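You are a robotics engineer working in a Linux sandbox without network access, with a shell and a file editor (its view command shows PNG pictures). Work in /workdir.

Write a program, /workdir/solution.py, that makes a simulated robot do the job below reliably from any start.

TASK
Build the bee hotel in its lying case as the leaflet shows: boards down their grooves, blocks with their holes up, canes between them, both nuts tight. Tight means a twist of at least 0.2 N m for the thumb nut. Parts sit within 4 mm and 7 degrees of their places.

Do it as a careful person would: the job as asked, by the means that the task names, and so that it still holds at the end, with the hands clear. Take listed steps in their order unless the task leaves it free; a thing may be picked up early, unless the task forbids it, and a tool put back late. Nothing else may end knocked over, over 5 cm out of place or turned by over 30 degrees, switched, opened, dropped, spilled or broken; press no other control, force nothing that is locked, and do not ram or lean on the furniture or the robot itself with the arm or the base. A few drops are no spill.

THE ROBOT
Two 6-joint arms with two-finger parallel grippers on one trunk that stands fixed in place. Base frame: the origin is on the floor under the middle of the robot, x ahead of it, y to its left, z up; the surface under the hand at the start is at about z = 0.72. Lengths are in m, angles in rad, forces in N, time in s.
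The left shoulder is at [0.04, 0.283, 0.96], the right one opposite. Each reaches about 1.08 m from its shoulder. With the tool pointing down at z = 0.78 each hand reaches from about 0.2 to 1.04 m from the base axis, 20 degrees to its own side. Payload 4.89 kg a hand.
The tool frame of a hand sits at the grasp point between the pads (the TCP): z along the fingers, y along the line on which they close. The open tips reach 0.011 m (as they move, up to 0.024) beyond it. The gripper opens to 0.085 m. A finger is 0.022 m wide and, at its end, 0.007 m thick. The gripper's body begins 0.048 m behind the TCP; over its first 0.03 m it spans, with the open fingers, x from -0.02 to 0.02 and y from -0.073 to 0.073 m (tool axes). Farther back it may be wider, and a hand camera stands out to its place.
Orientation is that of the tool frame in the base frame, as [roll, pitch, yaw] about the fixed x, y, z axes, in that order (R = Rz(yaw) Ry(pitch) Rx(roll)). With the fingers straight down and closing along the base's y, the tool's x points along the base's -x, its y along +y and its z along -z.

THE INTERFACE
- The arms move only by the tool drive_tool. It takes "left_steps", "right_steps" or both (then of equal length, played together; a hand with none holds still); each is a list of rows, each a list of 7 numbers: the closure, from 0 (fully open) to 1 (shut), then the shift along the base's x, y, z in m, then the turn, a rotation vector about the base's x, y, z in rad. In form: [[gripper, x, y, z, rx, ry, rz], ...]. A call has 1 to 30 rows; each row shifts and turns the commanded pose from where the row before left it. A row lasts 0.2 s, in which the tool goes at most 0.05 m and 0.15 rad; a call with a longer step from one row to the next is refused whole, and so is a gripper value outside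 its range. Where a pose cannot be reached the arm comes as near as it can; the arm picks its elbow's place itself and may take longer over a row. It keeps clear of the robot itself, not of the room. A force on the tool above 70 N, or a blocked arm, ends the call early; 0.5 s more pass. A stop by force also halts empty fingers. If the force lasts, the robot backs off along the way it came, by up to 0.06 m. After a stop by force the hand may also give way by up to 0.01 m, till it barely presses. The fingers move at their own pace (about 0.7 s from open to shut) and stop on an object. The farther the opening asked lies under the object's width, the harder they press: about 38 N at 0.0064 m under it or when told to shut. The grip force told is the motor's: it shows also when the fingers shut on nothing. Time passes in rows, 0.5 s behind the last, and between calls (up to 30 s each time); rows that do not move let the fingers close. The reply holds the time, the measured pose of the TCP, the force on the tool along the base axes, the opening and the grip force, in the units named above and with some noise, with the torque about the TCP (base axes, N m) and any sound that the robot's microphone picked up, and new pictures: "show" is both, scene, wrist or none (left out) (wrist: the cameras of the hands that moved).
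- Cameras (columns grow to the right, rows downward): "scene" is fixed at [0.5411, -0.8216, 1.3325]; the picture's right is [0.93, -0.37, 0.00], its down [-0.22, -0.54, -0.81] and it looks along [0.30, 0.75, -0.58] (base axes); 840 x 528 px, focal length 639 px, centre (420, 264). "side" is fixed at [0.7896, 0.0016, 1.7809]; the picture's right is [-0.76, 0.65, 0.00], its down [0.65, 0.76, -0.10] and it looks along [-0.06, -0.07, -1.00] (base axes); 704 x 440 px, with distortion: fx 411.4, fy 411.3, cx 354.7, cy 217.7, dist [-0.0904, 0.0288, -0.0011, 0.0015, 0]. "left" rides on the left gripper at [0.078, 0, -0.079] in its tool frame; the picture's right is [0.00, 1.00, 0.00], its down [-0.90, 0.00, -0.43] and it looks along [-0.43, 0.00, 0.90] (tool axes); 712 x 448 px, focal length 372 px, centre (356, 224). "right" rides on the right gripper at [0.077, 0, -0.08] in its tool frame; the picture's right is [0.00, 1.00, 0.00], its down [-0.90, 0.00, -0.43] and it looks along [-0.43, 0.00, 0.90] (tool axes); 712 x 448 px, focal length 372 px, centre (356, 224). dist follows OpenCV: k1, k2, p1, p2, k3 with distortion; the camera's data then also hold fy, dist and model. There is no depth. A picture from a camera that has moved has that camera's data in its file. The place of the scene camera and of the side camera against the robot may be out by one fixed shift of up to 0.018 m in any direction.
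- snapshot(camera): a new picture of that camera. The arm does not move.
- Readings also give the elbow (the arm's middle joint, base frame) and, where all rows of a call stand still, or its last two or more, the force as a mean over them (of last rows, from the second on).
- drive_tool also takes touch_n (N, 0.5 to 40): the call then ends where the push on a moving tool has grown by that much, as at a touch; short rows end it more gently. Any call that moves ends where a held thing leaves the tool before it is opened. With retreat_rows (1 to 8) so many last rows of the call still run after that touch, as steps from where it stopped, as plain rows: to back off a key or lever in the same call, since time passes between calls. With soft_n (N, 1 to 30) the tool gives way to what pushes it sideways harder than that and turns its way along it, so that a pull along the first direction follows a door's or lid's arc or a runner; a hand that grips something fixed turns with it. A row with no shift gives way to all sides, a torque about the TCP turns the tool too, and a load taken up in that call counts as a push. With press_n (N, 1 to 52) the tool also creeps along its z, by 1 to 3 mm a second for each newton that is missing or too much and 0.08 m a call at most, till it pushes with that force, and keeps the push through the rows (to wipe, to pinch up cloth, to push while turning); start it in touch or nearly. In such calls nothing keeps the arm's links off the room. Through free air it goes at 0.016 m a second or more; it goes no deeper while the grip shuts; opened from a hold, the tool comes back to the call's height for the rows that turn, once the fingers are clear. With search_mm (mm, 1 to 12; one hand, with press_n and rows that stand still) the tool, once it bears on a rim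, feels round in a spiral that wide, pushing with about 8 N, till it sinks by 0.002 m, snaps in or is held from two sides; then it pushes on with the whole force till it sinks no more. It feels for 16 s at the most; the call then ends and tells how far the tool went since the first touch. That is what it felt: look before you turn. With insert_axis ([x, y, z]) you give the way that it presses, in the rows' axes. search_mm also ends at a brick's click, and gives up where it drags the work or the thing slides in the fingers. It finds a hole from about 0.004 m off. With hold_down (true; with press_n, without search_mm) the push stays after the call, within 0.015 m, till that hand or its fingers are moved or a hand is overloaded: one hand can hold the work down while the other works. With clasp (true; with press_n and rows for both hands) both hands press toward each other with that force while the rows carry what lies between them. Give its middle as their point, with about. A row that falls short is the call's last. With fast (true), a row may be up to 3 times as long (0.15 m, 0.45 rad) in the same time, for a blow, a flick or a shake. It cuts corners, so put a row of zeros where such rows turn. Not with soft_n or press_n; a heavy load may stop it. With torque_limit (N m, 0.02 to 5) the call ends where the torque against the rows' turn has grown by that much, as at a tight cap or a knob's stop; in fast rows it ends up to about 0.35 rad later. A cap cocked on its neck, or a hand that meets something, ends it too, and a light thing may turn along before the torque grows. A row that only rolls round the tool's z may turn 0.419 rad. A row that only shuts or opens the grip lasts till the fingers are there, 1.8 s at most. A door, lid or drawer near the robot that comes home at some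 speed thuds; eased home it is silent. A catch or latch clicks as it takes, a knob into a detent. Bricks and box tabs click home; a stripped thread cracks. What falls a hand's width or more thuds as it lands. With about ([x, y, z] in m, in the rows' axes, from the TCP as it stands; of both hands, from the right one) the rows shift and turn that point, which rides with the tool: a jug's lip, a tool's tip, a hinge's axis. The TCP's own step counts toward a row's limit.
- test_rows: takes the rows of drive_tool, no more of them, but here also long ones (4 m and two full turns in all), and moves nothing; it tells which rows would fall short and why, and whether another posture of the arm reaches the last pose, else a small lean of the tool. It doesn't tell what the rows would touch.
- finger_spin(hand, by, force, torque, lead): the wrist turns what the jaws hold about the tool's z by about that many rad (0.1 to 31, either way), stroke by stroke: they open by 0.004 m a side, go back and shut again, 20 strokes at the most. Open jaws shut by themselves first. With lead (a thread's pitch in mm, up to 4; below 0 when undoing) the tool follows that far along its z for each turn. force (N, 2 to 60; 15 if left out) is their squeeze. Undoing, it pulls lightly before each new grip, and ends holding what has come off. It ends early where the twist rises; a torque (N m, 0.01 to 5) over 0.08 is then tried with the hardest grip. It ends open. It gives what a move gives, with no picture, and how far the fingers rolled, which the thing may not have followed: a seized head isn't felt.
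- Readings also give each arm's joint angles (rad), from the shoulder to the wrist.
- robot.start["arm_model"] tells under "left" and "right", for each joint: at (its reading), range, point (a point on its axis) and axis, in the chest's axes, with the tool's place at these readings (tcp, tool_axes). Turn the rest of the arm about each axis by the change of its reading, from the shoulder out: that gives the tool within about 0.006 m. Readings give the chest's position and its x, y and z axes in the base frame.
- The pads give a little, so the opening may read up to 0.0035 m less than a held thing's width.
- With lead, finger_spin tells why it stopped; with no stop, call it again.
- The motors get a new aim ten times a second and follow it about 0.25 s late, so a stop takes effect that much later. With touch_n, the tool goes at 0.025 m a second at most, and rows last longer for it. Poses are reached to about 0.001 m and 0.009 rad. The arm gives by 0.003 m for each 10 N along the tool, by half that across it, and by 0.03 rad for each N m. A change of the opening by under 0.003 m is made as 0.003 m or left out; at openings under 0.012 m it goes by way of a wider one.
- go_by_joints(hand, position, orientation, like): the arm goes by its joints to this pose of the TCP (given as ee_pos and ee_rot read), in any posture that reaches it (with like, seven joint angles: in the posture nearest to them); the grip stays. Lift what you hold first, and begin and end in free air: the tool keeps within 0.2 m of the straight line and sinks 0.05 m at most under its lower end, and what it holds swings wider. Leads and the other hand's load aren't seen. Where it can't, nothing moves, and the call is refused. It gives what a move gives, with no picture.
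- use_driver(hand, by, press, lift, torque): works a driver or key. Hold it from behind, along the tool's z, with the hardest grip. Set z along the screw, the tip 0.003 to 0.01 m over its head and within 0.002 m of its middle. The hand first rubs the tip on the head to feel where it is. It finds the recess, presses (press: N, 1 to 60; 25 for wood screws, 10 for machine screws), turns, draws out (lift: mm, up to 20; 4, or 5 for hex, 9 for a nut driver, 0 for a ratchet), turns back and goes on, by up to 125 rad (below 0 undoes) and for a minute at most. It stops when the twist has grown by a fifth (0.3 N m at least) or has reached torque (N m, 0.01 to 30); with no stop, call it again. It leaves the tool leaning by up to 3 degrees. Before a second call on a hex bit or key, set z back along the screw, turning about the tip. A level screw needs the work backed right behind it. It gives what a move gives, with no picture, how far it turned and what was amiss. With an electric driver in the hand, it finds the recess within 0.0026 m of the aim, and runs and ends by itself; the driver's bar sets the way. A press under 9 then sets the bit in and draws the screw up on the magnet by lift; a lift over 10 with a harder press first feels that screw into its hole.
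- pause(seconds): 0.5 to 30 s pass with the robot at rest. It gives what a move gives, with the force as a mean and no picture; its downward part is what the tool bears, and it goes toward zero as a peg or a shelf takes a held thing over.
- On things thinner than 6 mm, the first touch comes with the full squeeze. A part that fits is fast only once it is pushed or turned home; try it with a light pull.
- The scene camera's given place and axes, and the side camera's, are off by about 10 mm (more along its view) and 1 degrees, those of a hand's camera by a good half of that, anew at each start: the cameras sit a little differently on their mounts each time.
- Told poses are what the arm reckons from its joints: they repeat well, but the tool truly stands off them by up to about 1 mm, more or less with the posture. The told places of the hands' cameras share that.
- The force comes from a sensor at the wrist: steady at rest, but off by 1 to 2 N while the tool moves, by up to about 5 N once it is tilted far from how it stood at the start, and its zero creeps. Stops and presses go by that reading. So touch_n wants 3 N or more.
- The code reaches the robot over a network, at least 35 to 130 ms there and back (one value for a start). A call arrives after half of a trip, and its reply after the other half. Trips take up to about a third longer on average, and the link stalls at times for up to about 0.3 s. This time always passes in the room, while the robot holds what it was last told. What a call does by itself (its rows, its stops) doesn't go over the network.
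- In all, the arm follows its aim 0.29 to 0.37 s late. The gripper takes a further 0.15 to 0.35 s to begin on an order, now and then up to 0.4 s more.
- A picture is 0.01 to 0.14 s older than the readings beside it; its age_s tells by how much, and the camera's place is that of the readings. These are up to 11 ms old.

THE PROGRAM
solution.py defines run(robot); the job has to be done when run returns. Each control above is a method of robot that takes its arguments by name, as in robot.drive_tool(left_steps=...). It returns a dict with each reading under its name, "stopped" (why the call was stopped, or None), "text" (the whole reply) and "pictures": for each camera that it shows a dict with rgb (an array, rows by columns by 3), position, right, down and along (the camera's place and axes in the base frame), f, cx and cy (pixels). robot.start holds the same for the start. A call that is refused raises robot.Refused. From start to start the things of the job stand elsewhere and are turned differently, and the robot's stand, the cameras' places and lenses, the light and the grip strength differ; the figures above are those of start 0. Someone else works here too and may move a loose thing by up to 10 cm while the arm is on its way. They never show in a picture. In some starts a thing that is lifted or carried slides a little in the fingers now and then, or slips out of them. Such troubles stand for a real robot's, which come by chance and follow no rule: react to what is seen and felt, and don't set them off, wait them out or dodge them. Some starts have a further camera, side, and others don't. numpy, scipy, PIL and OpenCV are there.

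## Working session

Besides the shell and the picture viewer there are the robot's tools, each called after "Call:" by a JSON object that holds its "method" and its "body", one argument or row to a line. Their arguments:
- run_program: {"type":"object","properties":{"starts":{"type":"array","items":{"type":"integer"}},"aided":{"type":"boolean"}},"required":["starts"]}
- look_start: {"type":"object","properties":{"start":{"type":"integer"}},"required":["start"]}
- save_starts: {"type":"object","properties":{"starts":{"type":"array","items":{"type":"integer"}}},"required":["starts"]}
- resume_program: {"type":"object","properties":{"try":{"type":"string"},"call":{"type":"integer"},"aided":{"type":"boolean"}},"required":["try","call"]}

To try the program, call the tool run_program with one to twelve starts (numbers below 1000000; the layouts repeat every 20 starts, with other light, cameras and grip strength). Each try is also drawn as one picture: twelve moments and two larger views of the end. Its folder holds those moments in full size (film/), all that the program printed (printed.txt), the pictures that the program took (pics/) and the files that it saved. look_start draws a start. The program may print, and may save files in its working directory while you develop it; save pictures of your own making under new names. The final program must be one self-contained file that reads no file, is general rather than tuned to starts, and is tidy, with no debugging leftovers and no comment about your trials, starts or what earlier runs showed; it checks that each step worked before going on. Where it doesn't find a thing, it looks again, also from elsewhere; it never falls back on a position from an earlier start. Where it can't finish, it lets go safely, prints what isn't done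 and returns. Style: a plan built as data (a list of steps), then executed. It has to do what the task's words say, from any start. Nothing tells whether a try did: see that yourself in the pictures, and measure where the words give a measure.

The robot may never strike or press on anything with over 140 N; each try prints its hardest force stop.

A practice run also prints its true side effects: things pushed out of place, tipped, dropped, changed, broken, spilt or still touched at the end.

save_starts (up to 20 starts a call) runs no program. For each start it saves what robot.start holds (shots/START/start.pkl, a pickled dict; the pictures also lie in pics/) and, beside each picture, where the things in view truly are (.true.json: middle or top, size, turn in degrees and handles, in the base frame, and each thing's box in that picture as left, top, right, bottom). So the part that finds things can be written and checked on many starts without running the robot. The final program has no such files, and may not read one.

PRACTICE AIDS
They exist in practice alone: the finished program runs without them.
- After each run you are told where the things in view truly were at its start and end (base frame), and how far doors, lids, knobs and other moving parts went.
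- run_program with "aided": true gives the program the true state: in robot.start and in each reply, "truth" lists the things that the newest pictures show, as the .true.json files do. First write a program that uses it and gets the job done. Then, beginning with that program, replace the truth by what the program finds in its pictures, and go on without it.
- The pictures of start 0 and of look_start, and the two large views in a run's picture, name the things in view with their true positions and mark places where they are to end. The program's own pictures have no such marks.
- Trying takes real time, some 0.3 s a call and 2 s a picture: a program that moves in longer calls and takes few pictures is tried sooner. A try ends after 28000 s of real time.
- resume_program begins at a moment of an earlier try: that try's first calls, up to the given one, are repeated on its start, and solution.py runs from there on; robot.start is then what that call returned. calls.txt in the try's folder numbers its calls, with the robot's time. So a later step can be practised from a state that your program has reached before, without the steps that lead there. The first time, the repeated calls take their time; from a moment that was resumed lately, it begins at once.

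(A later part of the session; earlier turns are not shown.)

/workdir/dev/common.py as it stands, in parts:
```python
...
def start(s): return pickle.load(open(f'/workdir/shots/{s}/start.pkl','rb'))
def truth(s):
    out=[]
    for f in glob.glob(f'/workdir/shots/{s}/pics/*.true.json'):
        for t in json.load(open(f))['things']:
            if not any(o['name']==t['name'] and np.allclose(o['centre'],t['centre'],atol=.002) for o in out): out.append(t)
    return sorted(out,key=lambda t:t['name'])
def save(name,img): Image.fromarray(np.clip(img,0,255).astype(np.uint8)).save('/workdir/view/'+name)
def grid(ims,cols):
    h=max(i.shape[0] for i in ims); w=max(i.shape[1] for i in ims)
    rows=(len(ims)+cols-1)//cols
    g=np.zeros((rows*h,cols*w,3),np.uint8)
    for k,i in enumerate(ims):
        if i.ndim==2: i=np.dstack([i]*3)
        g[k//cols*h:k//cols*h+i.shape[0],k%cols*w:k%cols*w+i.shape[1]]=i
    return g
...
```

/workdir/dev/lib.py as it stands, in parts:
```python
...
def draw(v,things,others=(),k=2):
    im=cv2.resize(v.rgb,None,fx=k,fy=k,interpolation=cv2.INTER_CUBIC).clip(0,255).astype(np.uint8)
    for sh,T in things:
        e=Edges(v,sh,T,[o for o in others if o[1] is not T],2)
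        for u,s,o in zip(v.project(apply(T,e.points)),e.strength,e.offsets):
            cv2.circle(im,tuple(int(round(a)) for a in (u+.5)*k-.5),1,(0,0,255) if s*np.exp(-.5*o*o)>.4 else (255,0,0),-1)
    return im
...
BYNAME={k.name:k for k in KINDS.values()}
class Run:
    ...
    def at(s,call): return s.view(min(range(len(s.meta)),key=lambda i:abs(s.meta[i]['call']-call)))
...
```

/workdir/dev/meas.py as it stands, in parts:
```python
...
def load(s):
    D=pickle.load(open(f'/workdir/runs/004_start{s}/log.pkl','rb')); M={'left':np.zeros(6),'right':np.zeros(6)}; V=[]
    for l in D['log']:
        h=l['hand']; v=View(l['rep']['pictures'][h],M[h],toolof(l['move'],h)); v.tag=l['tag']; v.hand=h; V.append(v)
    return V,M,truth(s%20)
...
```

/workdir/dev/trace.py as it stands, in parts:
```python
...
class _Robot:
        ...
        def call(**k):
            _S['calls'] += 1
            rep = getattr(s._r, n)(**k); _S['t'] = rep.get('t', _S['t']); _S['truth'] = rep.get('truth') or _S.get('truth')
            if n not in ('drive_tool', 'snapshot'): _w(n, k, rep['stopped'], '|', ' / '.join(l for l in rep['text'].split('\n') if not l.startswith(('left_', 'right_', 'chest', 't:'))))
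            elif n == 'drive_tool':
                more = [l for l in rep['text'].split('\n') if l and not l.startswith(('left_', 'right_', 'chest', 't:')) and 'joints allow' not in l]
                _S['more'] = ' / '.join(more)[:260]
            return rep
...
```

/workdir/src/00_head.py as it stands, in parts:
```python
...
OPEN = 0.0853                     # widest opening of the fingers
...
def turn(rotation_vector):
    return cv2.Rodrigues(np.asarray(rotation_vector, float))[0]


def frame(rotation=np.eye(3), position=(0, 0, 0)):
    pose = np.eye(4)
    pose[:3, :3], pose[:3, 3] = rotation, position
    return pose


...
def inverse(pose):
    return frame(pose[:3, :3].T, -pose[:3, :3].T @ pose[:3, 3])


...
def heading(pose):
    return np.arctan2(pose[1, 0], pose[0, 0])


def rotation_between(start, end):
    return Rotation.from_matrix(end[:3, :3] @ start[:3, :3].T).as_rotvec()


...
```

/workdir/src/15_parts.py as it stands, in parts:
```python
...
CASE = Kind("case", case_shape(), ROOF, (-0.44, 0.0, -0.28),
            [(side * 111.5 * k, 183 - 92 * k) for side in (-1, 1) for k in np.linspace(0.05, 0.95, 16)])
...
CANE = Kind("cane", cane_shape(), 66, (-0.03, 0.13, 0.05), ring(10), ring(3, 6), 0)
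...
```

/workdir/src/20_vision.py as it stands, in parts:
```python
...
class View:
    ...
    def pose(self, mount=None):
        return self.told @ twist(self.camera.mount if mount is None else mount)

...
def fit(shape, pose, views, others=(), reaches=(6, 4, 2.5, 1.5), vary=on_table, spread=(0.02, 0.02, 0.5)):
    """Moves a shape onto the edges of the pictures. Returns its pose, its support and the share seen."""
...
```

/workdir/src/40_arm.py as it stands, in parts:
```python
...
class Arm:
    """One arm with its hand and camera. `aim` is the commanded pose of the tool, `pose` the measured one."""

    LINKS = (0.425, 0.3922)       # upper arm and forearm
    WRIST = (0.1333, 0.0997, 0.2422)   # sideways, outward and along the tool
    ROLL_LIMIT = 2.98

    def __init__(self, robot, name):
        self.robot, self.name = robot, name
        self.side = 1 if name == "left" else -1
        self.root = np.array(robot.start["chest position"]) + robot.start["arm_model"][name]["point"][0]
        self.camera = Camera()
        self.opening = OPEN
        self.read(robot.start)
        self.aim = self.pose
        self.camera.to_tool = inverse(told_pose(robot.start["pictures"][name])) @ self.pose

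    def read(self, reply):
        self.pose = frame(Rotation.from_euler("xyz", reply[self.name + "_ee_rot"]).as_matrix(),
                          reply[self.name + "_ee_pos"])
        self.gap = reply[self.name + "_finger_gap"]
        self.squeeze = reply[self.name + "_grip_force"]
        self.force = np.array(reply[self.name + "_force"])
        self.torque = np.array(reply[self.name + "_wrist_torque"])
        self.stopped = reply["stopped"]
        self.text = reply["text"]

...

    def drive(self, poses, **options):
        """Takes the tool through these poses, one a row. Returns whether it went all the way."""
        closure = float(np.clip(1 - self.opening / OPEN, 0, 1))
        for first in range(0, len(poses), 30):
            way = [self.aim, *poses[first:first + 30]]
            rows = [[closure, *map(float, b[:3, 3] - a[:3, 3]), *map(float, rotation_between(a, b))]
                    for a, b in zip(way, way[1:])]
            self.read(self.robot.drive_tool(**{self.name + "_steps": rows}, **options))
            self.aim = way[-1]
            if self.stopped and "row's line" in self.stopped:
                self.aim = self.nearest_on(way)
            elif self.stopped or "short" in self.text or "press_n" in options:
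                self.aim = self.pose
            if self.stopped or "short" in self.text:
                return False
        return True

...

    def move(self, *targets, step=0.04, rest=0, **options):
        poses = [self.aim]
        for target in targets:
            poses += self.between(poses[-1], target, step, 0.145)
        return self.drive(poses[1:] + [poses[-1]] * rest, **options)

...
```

```bash
cd /workdir/dev; cat > t.py <<'E'
from lib import *
R=Run('010_start3')
ims=[R.at(c).rgb[0:448,130:580] for c in (415,422,436,443,453)]
save('a.png',grid(ims,3))
E
python t.py; sed -n 1,400p ../runs/010_start3/log.txt | grep -n "stopped in" | cut -c1-420 | head
```

```text
123:[ 100  195.3]   l n4 {'touch_n': 4} (684.7 -83.5 779.0) err (-1.2 -0.2 1.7) (-0 4 -5) F (-0.5 0.7 0.7) M (-0.17 -0.09 0.01) g12.0/36 part (-0.1 85.0 7.7)(-2 0 -2) stopped in row 4 (left hand): the force on the tool changed by as much as was asked; the commanded pose now lies on the row's line, as far along as the tool got
221:[ 171  301.1]   l n4 {'touch_n': 4} (646.5 -74.2 786.3) err (-0.5 -0.4 8.8) (-2 1 -0) F (-0.3 0.6 0.4) M (-0.07 -0.05 0.00) g8.0/44 part (-30.3 39.7 14.4)(-1 -1 1572) stopped in row 4 (left hand): the force on the tool changed by as much as was asked; the commanded pose now lies on the row's line, as far along as the tool got
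257:[ 198  346.1]   r n4 {'touch_n': 4} (648.0 -135.1 780.3) err (0.6 2.6 2.9) (0 -1 -7) F (-0.3 0.2 1.4) M (-0.03 -0.02 0.02) g8.0/44 part (29.4 39.3 8.1)(-0 -0 1567) stopped in row 4 (right hand): the force on the tool changed by as much as was asked; the commanded pose now lies on the row's line, as far along as the tool got
313:[ 239  405.0]   r n5 {'touch_n': 4} (621.4 -46.8 800.8) err (1.4 2.4 1.9) (5 1 -7) F (0.1 -0.4 0.9) M (0.03 -0.04 0.03) g49.6/38 part (-59.7 19.8 8.2)(-0 5 -2) stopped in row 5 (right hand): the force on the tool changed by as much as was asked; the commanded pose now lies on the row's line, as far along as the tool got
341:[ 260  436.7]   r n4 {'touch_n': 4} (662.3 -164.5 801.0) err (1.0 2.5 2.9) (3 0 -2) F (-0.6 -0.8 1.6) M (0.12 -0.07 0.03) g49.6/35 part (59.1 59.3 8.6)(-0 2 1) stopped in row 4 (right hand): the force on the tool changed by as much as was asked; the commanded pose now lies on the row's line, as far along as the tool got
383:[ 291  481.1]   r n5 {'touch_n': 4} (660.3 -46.4 804.9) err (1.6 2.9 5.9) (1 0 -7) F (0.0 0.0 0.1) M (0.03 0.06 0.03) g49.6/41 part (-59.4 59.0 11.9)(-0 1 -3) stopped in row 3 (right hand): the force on the tool changed by as much as was asked; the commanded pose now lies on the row's line, as far along as the tool got
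```

View /workdir/view/a.png

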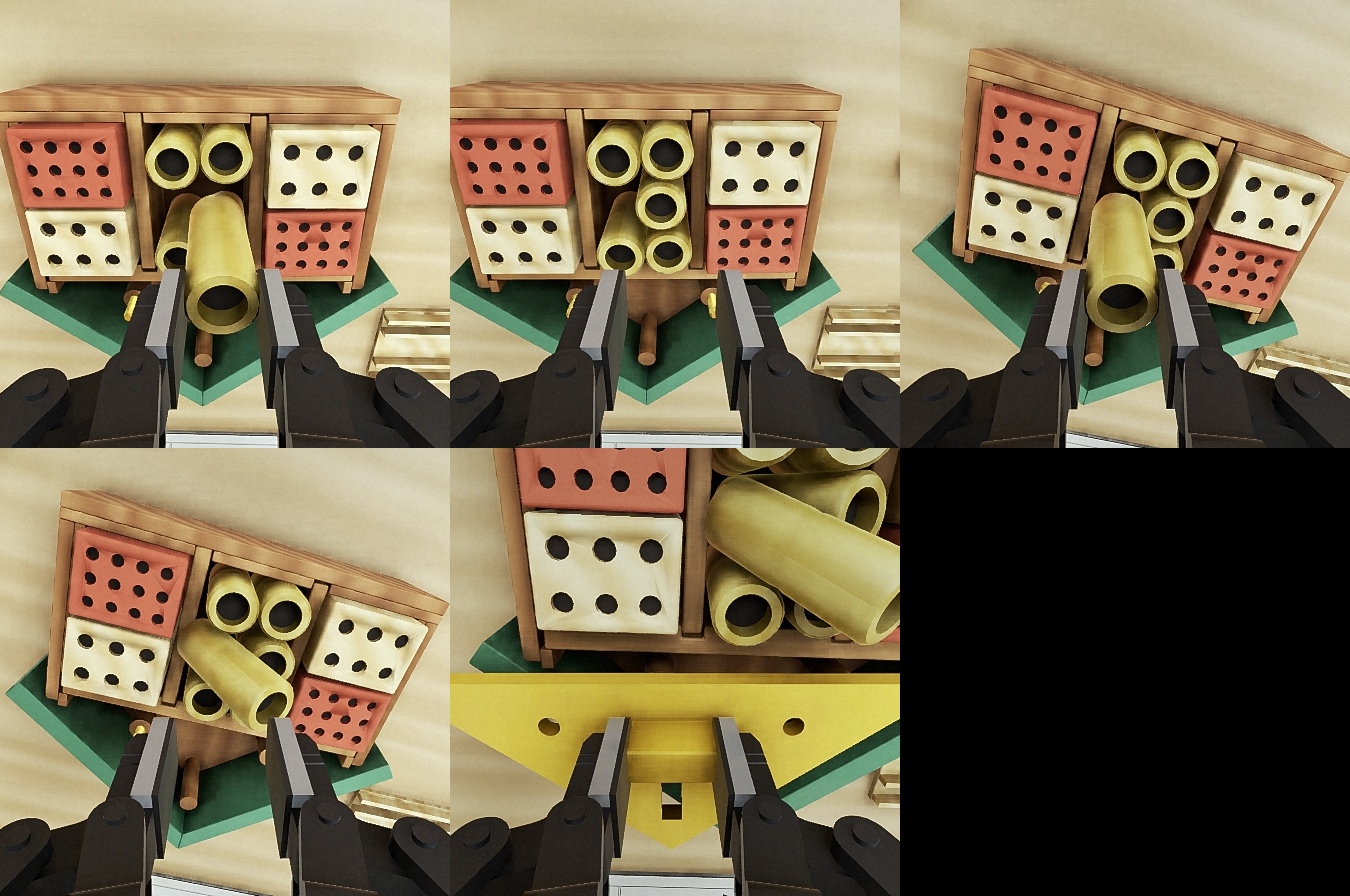

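```bash
cd /workdir/dev; cat > t.py <<'E'
from lib import *
R=Run('010_start3')
ims=[]
for c in (415,436):
    v=R.at(c); m=v.m; C=m['case']
    held=v.tool@m['held'][1]
    th=[(BYNAME[k].shape,C@T) for k,T in m['built'].values()]
    oth=[(CASE.shape,C),(CANE.shape,held)]+th
    for lab,(k,T) in m['built'].items():
        P=C@T; o=[x for x in oth if not np.allclose(x[1],P)]
        p,s,sh=fit(BYNAME[k].shape,P,[v],o,(4,3,2),lambda p,x:frame(turn([0,0,x[3]])@p[:3,:3],p[:3,3]+x[:3]),(.003,.003,.0005,.03))
        print(c,lab,((inverse(C)@p)[:3,3]-T[:3,3])*1e3,'%.2f %.2f'%(s,sh))
    p,s,sh=fit(CANE.shape,held,[v],(),(4,3,2),freely,(.003,.003,.003,.05,.05,.001))
    print('held',(inverse(C)@p)[:3,3]*1e3,(inverse(C)@p)[:3,2],(inverse(C)@held)[:3,3]*1e3,s,sh)
    ims.append(draw(v,oth,oth,3)[250:1100,650:1450])
save('a.png',grid(ims,2))
E
python t.py
```

```text
415 shelf [-0.442  0.916 -0.34 ] 0.92 0.19
415 left divider [-0.3   -0.393  0.1  ] 0.84 0.53
415 right divider [-0.199  0.196 -0.17 ] 0.85 0.51
415 lower timber block [ 0.422  0.038 -0.008] 0.89 0.54
415 upper timber block [0.54  0.319 0.06 ] 0.91 0.52
415 upper clay block [-0.148  1.17  -0.24 ] 0.89 0.49
415 lower clay block [ 0.775 -0.236 -0.364] 0.88 0.61
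415 cane 1 [-0.972  0.021  0.562] 0.76 0.94
415 cane 2 [-1.62  -0.082  0.008] 0.94 0.12
415 cane 3 [-0.864 -0.848 -0.01 ] 0.55 0.91
415 cane 4 [ 0.626 -0.075 -0.021] 0.44 0.67
held [-10.517  38.522  79.264] [-0.026  0.041  0.999] [-12.746  39.854  80.37 ] 0.6971767877600271 1.1
436 shelf [-0.341  0.453  0.239] 0.80 0.27
436 left divider [-0.402 -0.616 -0.057] 0.87 0.41
436 right divider [ 0.276 -0.039  0.09 ] 0.80 0.61
436 lower timber block [ 0.174 -0.176  0.083] 0.89 0.54
436 upper timber block [-0.019 -0.14   0.592] 0.90 0.66
436 upper clay block [-0.528  0.933 -0.141] 0.91 0.46
436 lower clay block [ 0.169 -0.564  0.075] 0.91 0.68
436 cane 1 [-1.419 -0.26  -0.016] 0.74 0.80
436 cane 2 [-2.919  0.53   0.048] 0.71 0.20
436 cane 3 [-0.421  0.174 -0.01 ] 0.57 0.91
436 cane 4 [-0.537  2.127  0.039] 0.78 0.33
436 cane 5 [ 1.62  -0.15   0.092] 0.74 0.66
held [14.043 40.392 80.521] [-0.009 -0.008  1.   ] [12.577 39.523 80.539] 0.6724350491387936 1.1
```

View /workdir/view/a.png

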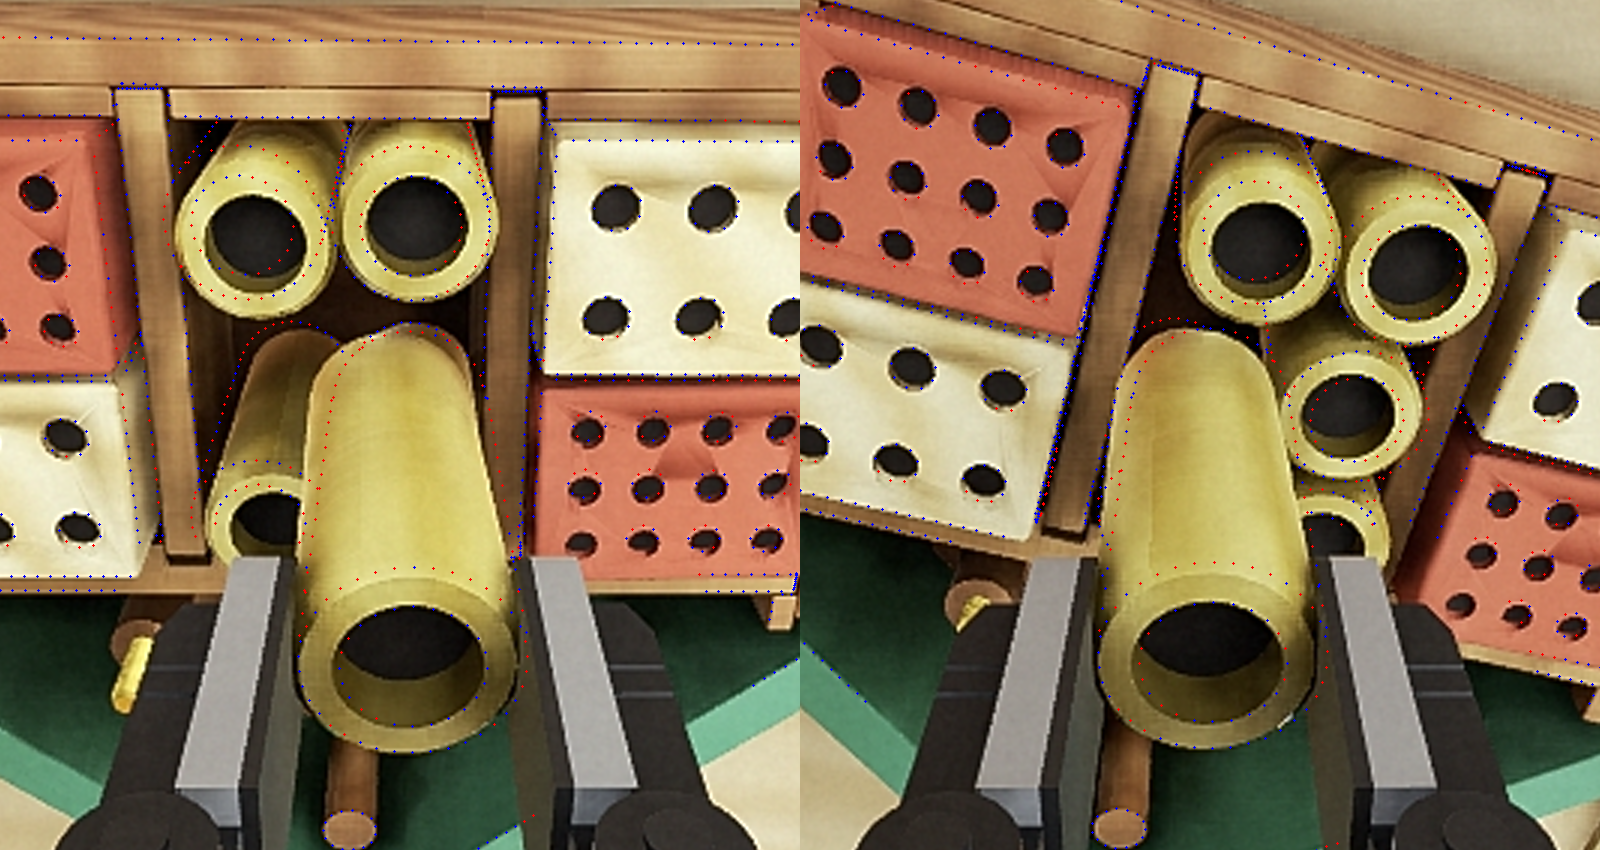

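```bash
cd /workdir; grep -E "^\[.{11}\]   r " runs/010_start3/log.txt | cut -c1-125 | sed -n '1,24p;36,40p'; echo; awk -F'[][]' '{split($2,a," "); if (a[1]>=171) print}' runs/010_start10/log.txt | cut -c1-230
```

```text
[   2    3.8]   r n6  (550.1 -149.5 1000.0) err (0.1 0.5 0.0) (-1 0 -2) F (0.2 -0.7 0.4) M (0.09 0.03 0.01) g85.3/0  
[   4    6.8]   r n11  (549.7 -449.6 1000.3) err (-0.3 0.4 0.3) (-1 0 -2) F (-0.8 0.0 0.6) M (0.00 -0.10 -0.01) g85.3/0  
[   6    9.7]   r n10  (799.7 -449.8 999.5) err (-0.3 0.2 -0.5) (-1 -0 0) F (-0.1 -0.1 0.2) M (0.00 -0.01 0.00) g85.3/0  
[   8   12.7]   r n11  (779.6 -149.8 999.9) err (-0.4 0.2 -0.1) (-1 -0 0) F (-0.2 -0.6 0.1) M (0.08 -0.03 -0.01) g85.3/0  
[  10   29.4]   r n20  (686.0 -110.9 879.5) err (-0.4 0.4 -0.5) (-4 1 -0) F (-0.4 0.2 0.4) M (-0.03 -0.07 0.01) g85.3/0  
[  12   32.5]   r n11  (692.0 -91.0 839.8) err (0.2 1.0 -0.2) (-2 -1 -1) F (-0.6 -0.5 0.4) M (0.08 -0.09 0.01) g85.3/0  
[  14   35.7]   r n12  (737.0 -179.9 919.2) err (0.6 1.4 -0.8) (0 -4 4) F (-1.0 0.0 -0.2) M (0.00 -0.12 -0.01) g85.3/0  
[  16   37.8]   r n6  (732.1 -110.6 829.2) err (0.7 0.7 -0.8) (0 -4 4) F (-0.3 -0.4 0.3) M (0.06 -0.06 0.01) g85.3/0  
[  18   39.9]   r n6  (736.3 -40.7 919.5) err (-0.1 0.6 -0.5) (0 -4 4) F (-0.4 -0.3 -0.2) M (0.04 -0.06 -0.01) g85.3/0  
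[  20   43.1]   r n12  (691.5 -129.6 839.9) err (-0.3 1.0 -0.1) (1 -3 -1) F (-0.4 -0.1 0.4) M (0.02 -0.05 0.00) g85.3/0  
[  22   46.2]   r n11  (671.8 -124.2 879.5) err (0.1 0.6 -0.5) (-1 -5 0) F (-0.2 -0.6 -0.7) M (0.08 -0.03 -0.01) g85.3/0  
[  24   52.9]   r n17  (450.6 -449.5 999.9) err (0.6 0.5 -0.1) (-1 0 -4) F (-1.1 -0.8 0.3) M (0.11 -0.13 0.00) g85.3/0  
[ 176  313.4]   r n20  (766.9 95.0 854.0) err (0.1 1.5 0.2) (-2 2 -10) F (-0.6 0.1 0.8) M (-0.01 -0.07 0.01) g37.9/0  
[ 178  314.9]   r n3  (767.0 95.4 805.6) err (0.5 1.8 0.8) (-2 2 -1) F (-1.0 0.0 0.8) M (0.00 -0.12 0.01) g23.9/0  
[ 179  317.2]   r n8 {'touch_n': 5} (767.2 95.4 777.3) err (0.7 1.8 0.5) (-2 0 -1) F (0.0 -0.3 0.8) M (0.03 0.01 0.02) g23.9/
[ 181  318.9]   r n1  (767.2 95.4 777.4) err (0.7 1.8 0.6) (-2 2 -1) F (-0.5 -0.1 1.0) M (0.02 -0.03 0.02) g8.0/44  
[ 182  320.4]   r n4  (767.2 95.3 801.5) err (0.7 1.7 -0.3) (-2 2 -1) F (-0.2 0.1 0.4) M (-0.01 -0.01 0.00) g8.0/44 part (-19
[ 183  321.6]   r n2  (767.1 95.4 854.0) err (0.6 1.8 0.2) (-2 0 -1) F (-0.6 0.0 0.4) M (-0.02 -0.07 0.01) g8.0/44 part (-191
[ 184  325.1]   r n14  (650.4 -132.9 855.1) err (0.9 1.7 0.5) (0 -2 -4) F (-0.5 -0.3 0.4) M (0.06 -0.05 0.01) g8.0/43 part (2
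[ 186  327.3]   r n6  (649.1 -133.1 843.2) err (0.8 2.3 0.8) (1 -2 -3) F (-0.1 -0.2 0.5) M (0.02 0.01 0.01) g8.0/44 part (27.
[ 187  328.2]   r n1  (648.6 -134.9 842.9) err (1.1 2.8 0.4) (1 -3 -5) F (0.3 0.0 0.3) M (-0.01 0.08 0.02) g8.0/44 part (29.5
[ 188  330.1]   r n6  (648.4 -134.9 837.3) err (0.9 2.8 0.8) (1 -1 -5) F (-0.9 -0.2 0.5) M (0.02 -0.10 0.02) g8.0/44 part (29
[ 190  332.2]   r n6  (648.1 -136.1 832.1) err (0.7 2.0 0.6) (1 -3 -6) F (-0.1 -0.5 1.0) M (0.08 0.00 0.02) g8.0/44 part (30.
[ 191  334.1]   r n6  (648.5 -135.8 827.9) err (1.1 2.3 1.9) (2 1 -9) F (-0.8 0.7 3.1) M (0.11 -0.02 -0.03) g8.0/44 part (30.
[ 207  357.8]   r n1  (769.1 -272.9 792.6) err (0.4 2.1 -0.1) (4 -1 -7) F (-0.5 -0.3 1.5) M (0.07 -0.04 0.02) g49.6/38  
[ 208  359.3]   r n4  (769.6 -273.0 817.1) err (0.9 2.0 -0.6) (4 -1 -7) F (-0.7 -0.6 0.2) M (0.09 -0.08 0.01) g49.6/38 part (
[ 209  360.4]   r n2  (769.1 -272.8 873.9) err (0.4 2.2 -0.8) (4 2 -7) F (-0.4 -0.2 -0.4) M (0.03 -0.03 0.01) g49.6/39 part (
[ 210  363.1]   r n10  (622.0 -45.1 873.0) err (0.6 1.5 -1.3) (6 3 -4) F (-0.5 -0.6 0.3) M (0.09 -0.05 0.01) g49.6/39 part (-
[ 212  365.0]   r n5  (621.9 -45.0 862.2) err (0.7 1.7 -0.4) (6 3 -3) F (-0.6 -0.5 0.1) M (0.06 -0.06 0.03) g49.6/38 part (-6

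[ 171  294.4]   l n4 {'touch_n': 4} (673.6 -39.2 779.4) err (0.2 0.8 2.0) (1 -4 -3) F (-0.3 -0.1 0.3) M (-0.01 -0.06 0.01) g8.0/38 part (-30.3 40.6 7.7)(2 3 -1573) stopped in row 4 (left hand): the force on the tool changed by as 
[ 171  294.4] RESULT down True 0.0 (-1.1 -0.3 -0.3)(-0 3 -2)
[ 172  295.7]   l n1  (673.6 -39.2 779.5) err (0.2 0.8 0.1) (1 -4 -3) F (-0.6 -0.1 0.1) M (0.01 -0.09 0.01) g13.6/0 part (-30.3 40.6 7.8)(2 3 -1573) 
[ 173  297.8]   l n7  (671.9 -38.6 854.0) err (-0.7 1.0 0.3) (1 -3 -2) F (-0.2 -0.3 -0.7) M (0.03 -0.04 -0.02) g13.6/0  
[ 174  297.8]   look left
[ 174  297.8] choose ==== right divider: left divider (847.6 143.4) lean 0 cost -0.19 cpu 0.2
[ 175  301.7]   l n15  (846.9 137.8 854.1) err (-0.6 0.4 0.3) (-2 2 0) F (-0.4 -0.1 -0.3) M (0.00 -0.07 0.00) g37.6/0  
[ 176  301.7]   look left
[ 176  301.7] track divider False q0.95 (847.6 143.4 725.0)(-0 -0 -1587) cpu 0.6
[ 176  301.7] TROUBLE pick the divider is not where it was
```

```bash
cd /workdir/dev; cat > t.py <<'E'
from lib import *
R=Run('010_start10')
v=R.at(176); m=v.m
th=[(BYNAME[k].shape,T) for k,T in m['loose']]
for k,T in m['loose']:
    if k in('divider','shelf'):
        print(k,T[:3,3],heading(T))
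        p,s,sh=fit(BYNAME[k].shape,T,[v],[o for o in th if o[1] is not T],(8,5,3,2)); print(p[:3,3],heading(p),s,sh)
save('a.png',draw(v,th,th,2))
E
python t.py; grep get_bear ../runs/010_start10/log.txt
```

```text
divider [0.848 0.143 0.725] -1.586885883143194
[0.848 0.144 0.725] -1.5263463073089807 0.4738206578304174 0.9084507042253521
[  42   77.6] get_bearings sides [np.float64(-0.5950000000000002), np.float64(0.47500000000000014)] mounts (3.6 -1.6 3.3 -12.3 -13.6 -1.9) (-7.3 2.6 -2.2 -2.0 -2.2 1.2) clay block(874 -366)0.87 clay block(888 -255)0.84 timber block(816 -257)0.83 timber block(816 -334)0.79 cane(767 124)0.85 cane(879 42)0.81 cane(687 93)0.79 cane(727 236)0.79 cane(783 254)0.78 cane(635 167)0.71 gable(663 -337)0.93 nut(751 -489)0.87 nut(854 380)0.76 shelf(898 203)0.87 divider(848 143)0.95 divider(852 264)0.88 cpu 60.6
```

View /workdir/view/a.png

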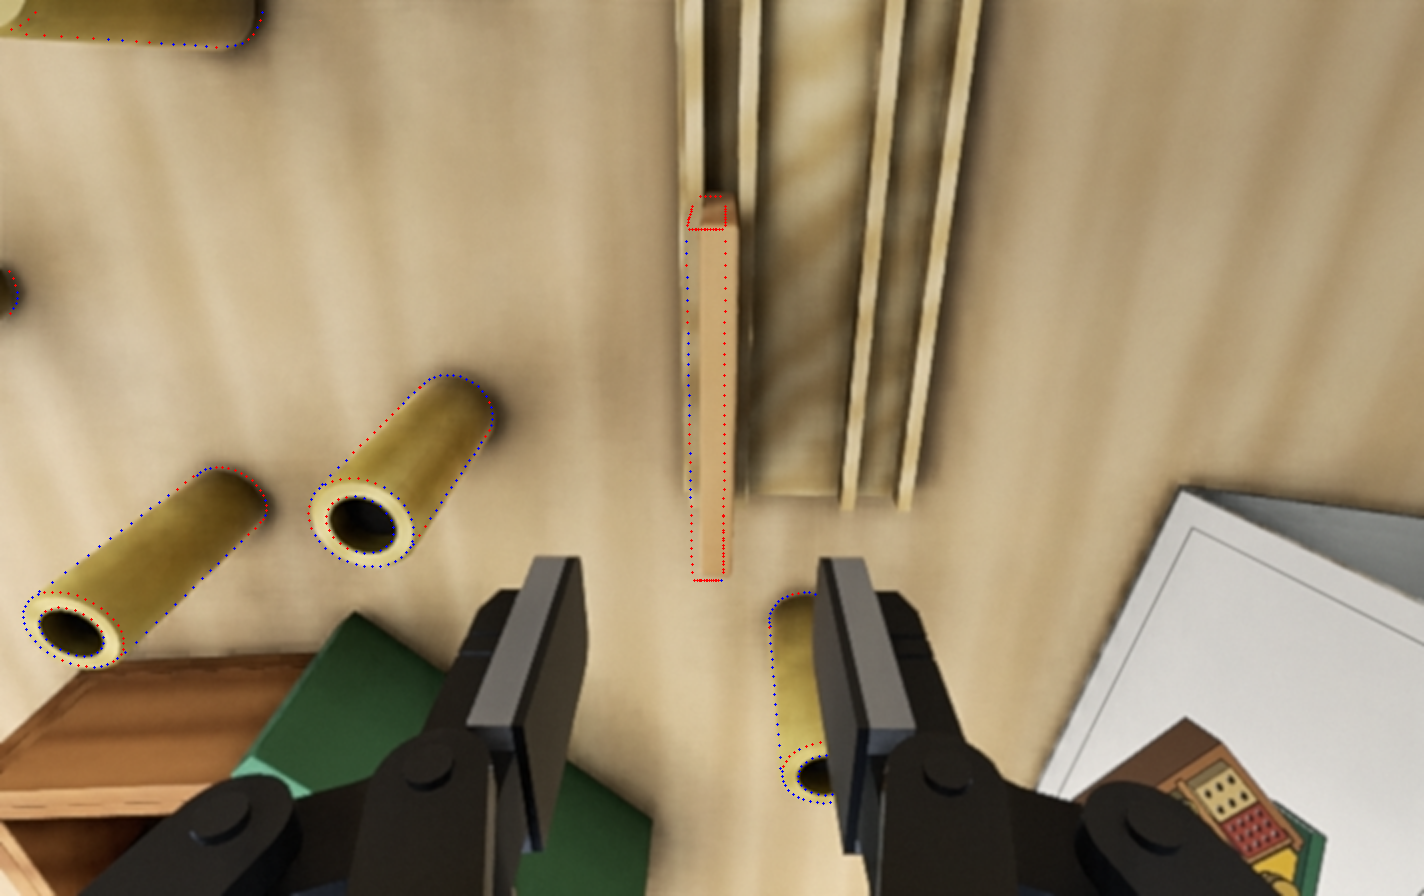

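```bash
cd /workdir/dev; cat t2.py; cat > t.py <<'E'
from lib import *
ims=[]
for s in (1,13,14,7):
    ims.append(start(s)['pictures']['scene']['rgb'][60:420,150:840])
    print(s,[(t['name'][:6],np.round(t['centre'][:2],3).tolist(),round(t['yaw'])) for t in truth(s) if t['name'] not in('bamboo cane',)])
save('a.png',grid(ims,2))
E
python t.py
```

```text
from lib import *
class R: pass
PL=[(SHELF,0,85,8,0),(DIVIDER,-30,39.5,8,np.pi/2),(DIVIDER,30,39.5,8,np.pi/2),(TIMBER,-59.5,20,8,0),(TIMBER,59.5,59,8,0),(CLAY,-59.5,59,8,0),(CLAY,59.5,20,8,0),(CANE,-13,66,8,0),(CANE,13,66,8,0),(GABLE,0,110,50,0),(NUT,-42,110,58,0),(NUT,42,110,58,0)]
for s in range(20):
    r=R(); r.start=start(s); r.start.setdefault('stopped',None); A=[Arm(r,'left'),Arm(r,'right')]; tr=[tthing(t) for t in truth(s)]; C=[t for t in tr if t.kind is CASE][0]; out=[]
    def ok(a,P,g,up=None):
        T=P@g.hold; return a.reaches(T) and a.reaches(shifted(T,[0,0,(.8-P[2,3]) if up is None else up]))
    for k,x,y,z,yaw in PL:
        seat=C.pose@flat(x*MM,y*MM,yaw,z*MM)
        for t in tr:
            if t.kind is not k: continue
            G=sorted(GRIPS[k],key=lambda g:g.cost); best=None
            for g in G:
                if k not in (SHELF,DIVIDER) and (g.lean or g.width==.0376): continue
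                for a in A:
                    if any(ok(a,P,g,.02) for P in alike(k,t.pose)) and any(ok(a,P,g) for P in alike(k,seat)): best=(a,g); break
                if best: break
            if best is None:
                pk=[g for g in G for a in A if any(ok(a,P,g,.02) for P in alike(k,t.pose))]
                out.append(f'{k.name[:4]}:RELAY{round(np.degrees(pk[0].lean)) if pk else "X"}')
            elif best[1].cost: out.append(f'{k.name[:4]}:{best[0].name[0]}{round(np.degrees(best[1].lean))}/{round((best[1].cost-4*best[1].lean)*30)}')
    print(s,sorted(set(out)))
1 [('clay b', [0.932, -0.31], 4), ('clay b', [0.931, -0.423], -105), ('divide', [0.956, 0.211], -86), ('divide', [0.964, 0.092], -86), ('groove', [1.008, 0.155], -86), ('hotel ', [0.849, -0.111], -93), ('thumb ', [0.949, 0.31], -91), ('timber', [0.839, -0.304], 57), ('timber', [0.851, -0.401], -123), ('yellow', [0.639, -0.413], 122)]
13 [('clay b', [0.921, -0.307], -91), ('clay b', [0.98, -0.328], -79), ('divide', [0.912, 0.237], -101), ('divide', [0.89, 0.119], -101), ('groove', [0.948, 0.17], -101), ('hotel ', [0.849, -0.105], -77), ('thumb ', [0.781, 0.314], -122), ('timber', [0.847, -0.283], -90), ('timber', [0.792, -0.394], -93), ('yellow', [0.926, -0.512], -157)]
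14 [('clay b', [0.925, -0.327], -90), ('clay b', [0.946, -0.4], -90), ('divide', [0.889, 0.167], -88), ('divide', [0.892, 0.047], -88), ('groove', [0.939, 0.109], -88), ('hotel ', [0.768, -0.175], -179), ('thumb ', [0.758, 0.26], -91), ('timber', [0.841, -0.364], -100), ('timber', [0.855, -0.469], -87), ('yellow', [0.651, -0.383], 127)]
7 [('clay b', [0.952, -0.303], -110), ('clay b', [0.959, -0.432], -73), ('divide', [0.901, 0.24], -91), ('divide', [0.898, 0.12], -91), ('groove', [0.948, 0.179], -91), ('hotel ', [0.809, -0.126], -84), ('thumb ', [0.735, 0.273], 130), ('timber', [0.753, -0.325], -94), ('timber', [0.866, -0.371], -101), ('yellow', [0.589, -0.318], -179)]
```

View /workdir/view/a.png

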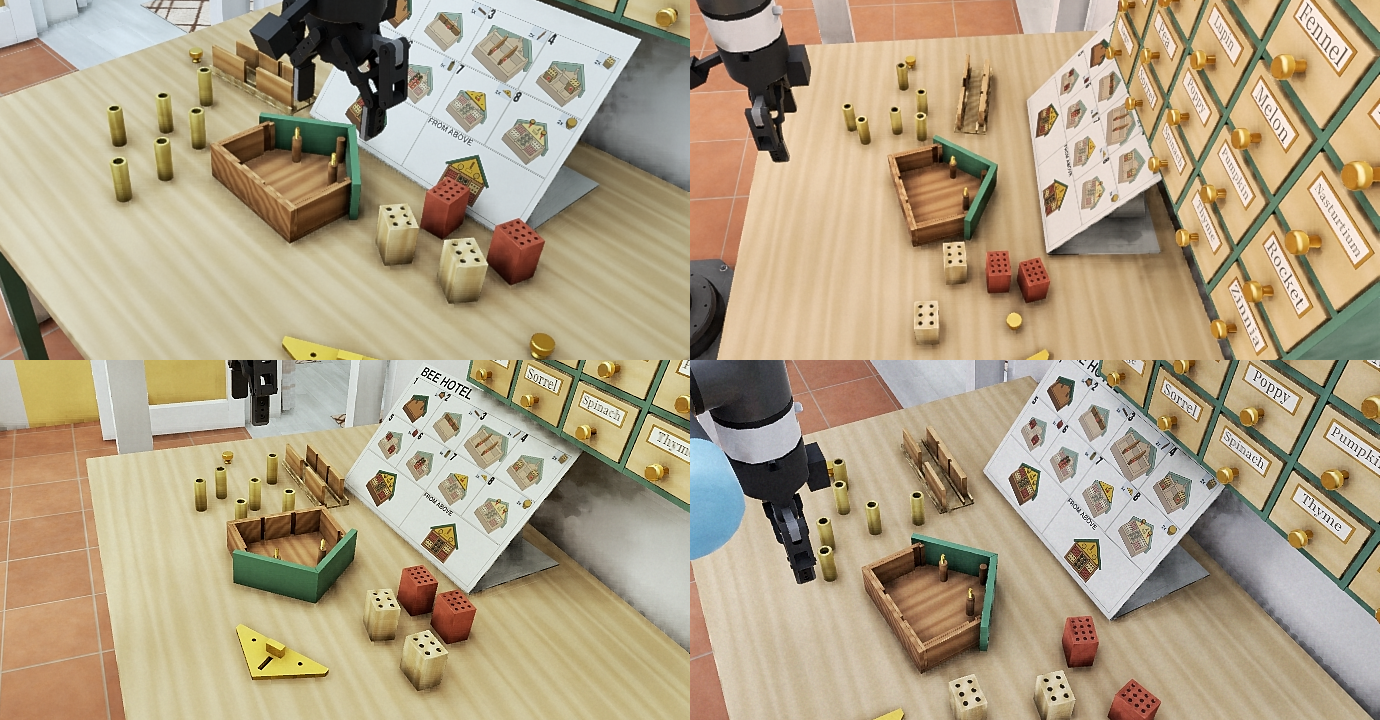

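```bash
cd /workdir
python - <<'E'
import re
p='src/40_arm.py'; s=open(p).read()
a=s.index('    def drive(self'); b=s.index('    def move(self')
s=s[:a]+'''    def drive(self, poses, **options):
        """Takes the tool through these poses, one a row. Returns whether it went all the way."""
        closure = float(np.clip(1 - self.opening / OPEN, 0, 1))
        for first in range(0, len(poses), 30):
            way = [self.aim, *poses[first:first + 30]]
            rows = [[closure, *map(float, b[:3, 3] - a[:3, 3]), *map(float, rotation_between(a, b))]
                    for a, b in zip(way, way[1:])]
            self.read(self.robot.drive_tool(**{self.name + "_steps": rows}, **options))
            if self.stopped or "short" in self.text:
                return False
            self.aim = frame(turn(rotation_between(self.pose, way[-1]) / 2) @ self.pose[:3, :3], self.pose[:3, 3])
        return True

'''+s[b:]
s=s.replace('''        self.read(robot.start)
        self.aim = self.pose
''','''        self.read(robot.start)
''')
s=s.replace('''        self.pose = frame(Rotation.from_euler("xyz", reply[self.name + "_ee_rot"]).as_matrix(),
                          reply[self.name + "_ee_pos"])
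''','''        self.aim = self.pose = frame(Rotation.from_euler("xyz", reply[self.name + "_ee_rot"]).as_matrix(),
                                     reply[self.name + "_ee_pos"])
''')
s=s.replace('''"""One arm with its hand and camera. `aim` is the commanded pose of the tool, `pose` the measured one."""''','''"""One arm with its hand and camera. `pose` is the tool's measured pose; the next move counts from `aim`."""''')
open(p,'w').write(s)
E
python - <<'E'
import pickle
s=pickle.load(open('/workdir/shots/0/start.pkl','rb'))
print(s['arm_model']['left']['range'])
E
grep -h "short" runs/*/log.txt | cut -c1-400 | head -5; grep -rh "short" runs/*/printed.txt | cut -c1-300 | head -5
```

```text
[[-2.96706, 2.96706], [-1.65806, 1.95477], [0.0, 0.0], [0.03491, 2.86234], [-1.15192, 4.76475], [-2.96706, 2.96706], [-3.05433, 3.05433]]
```

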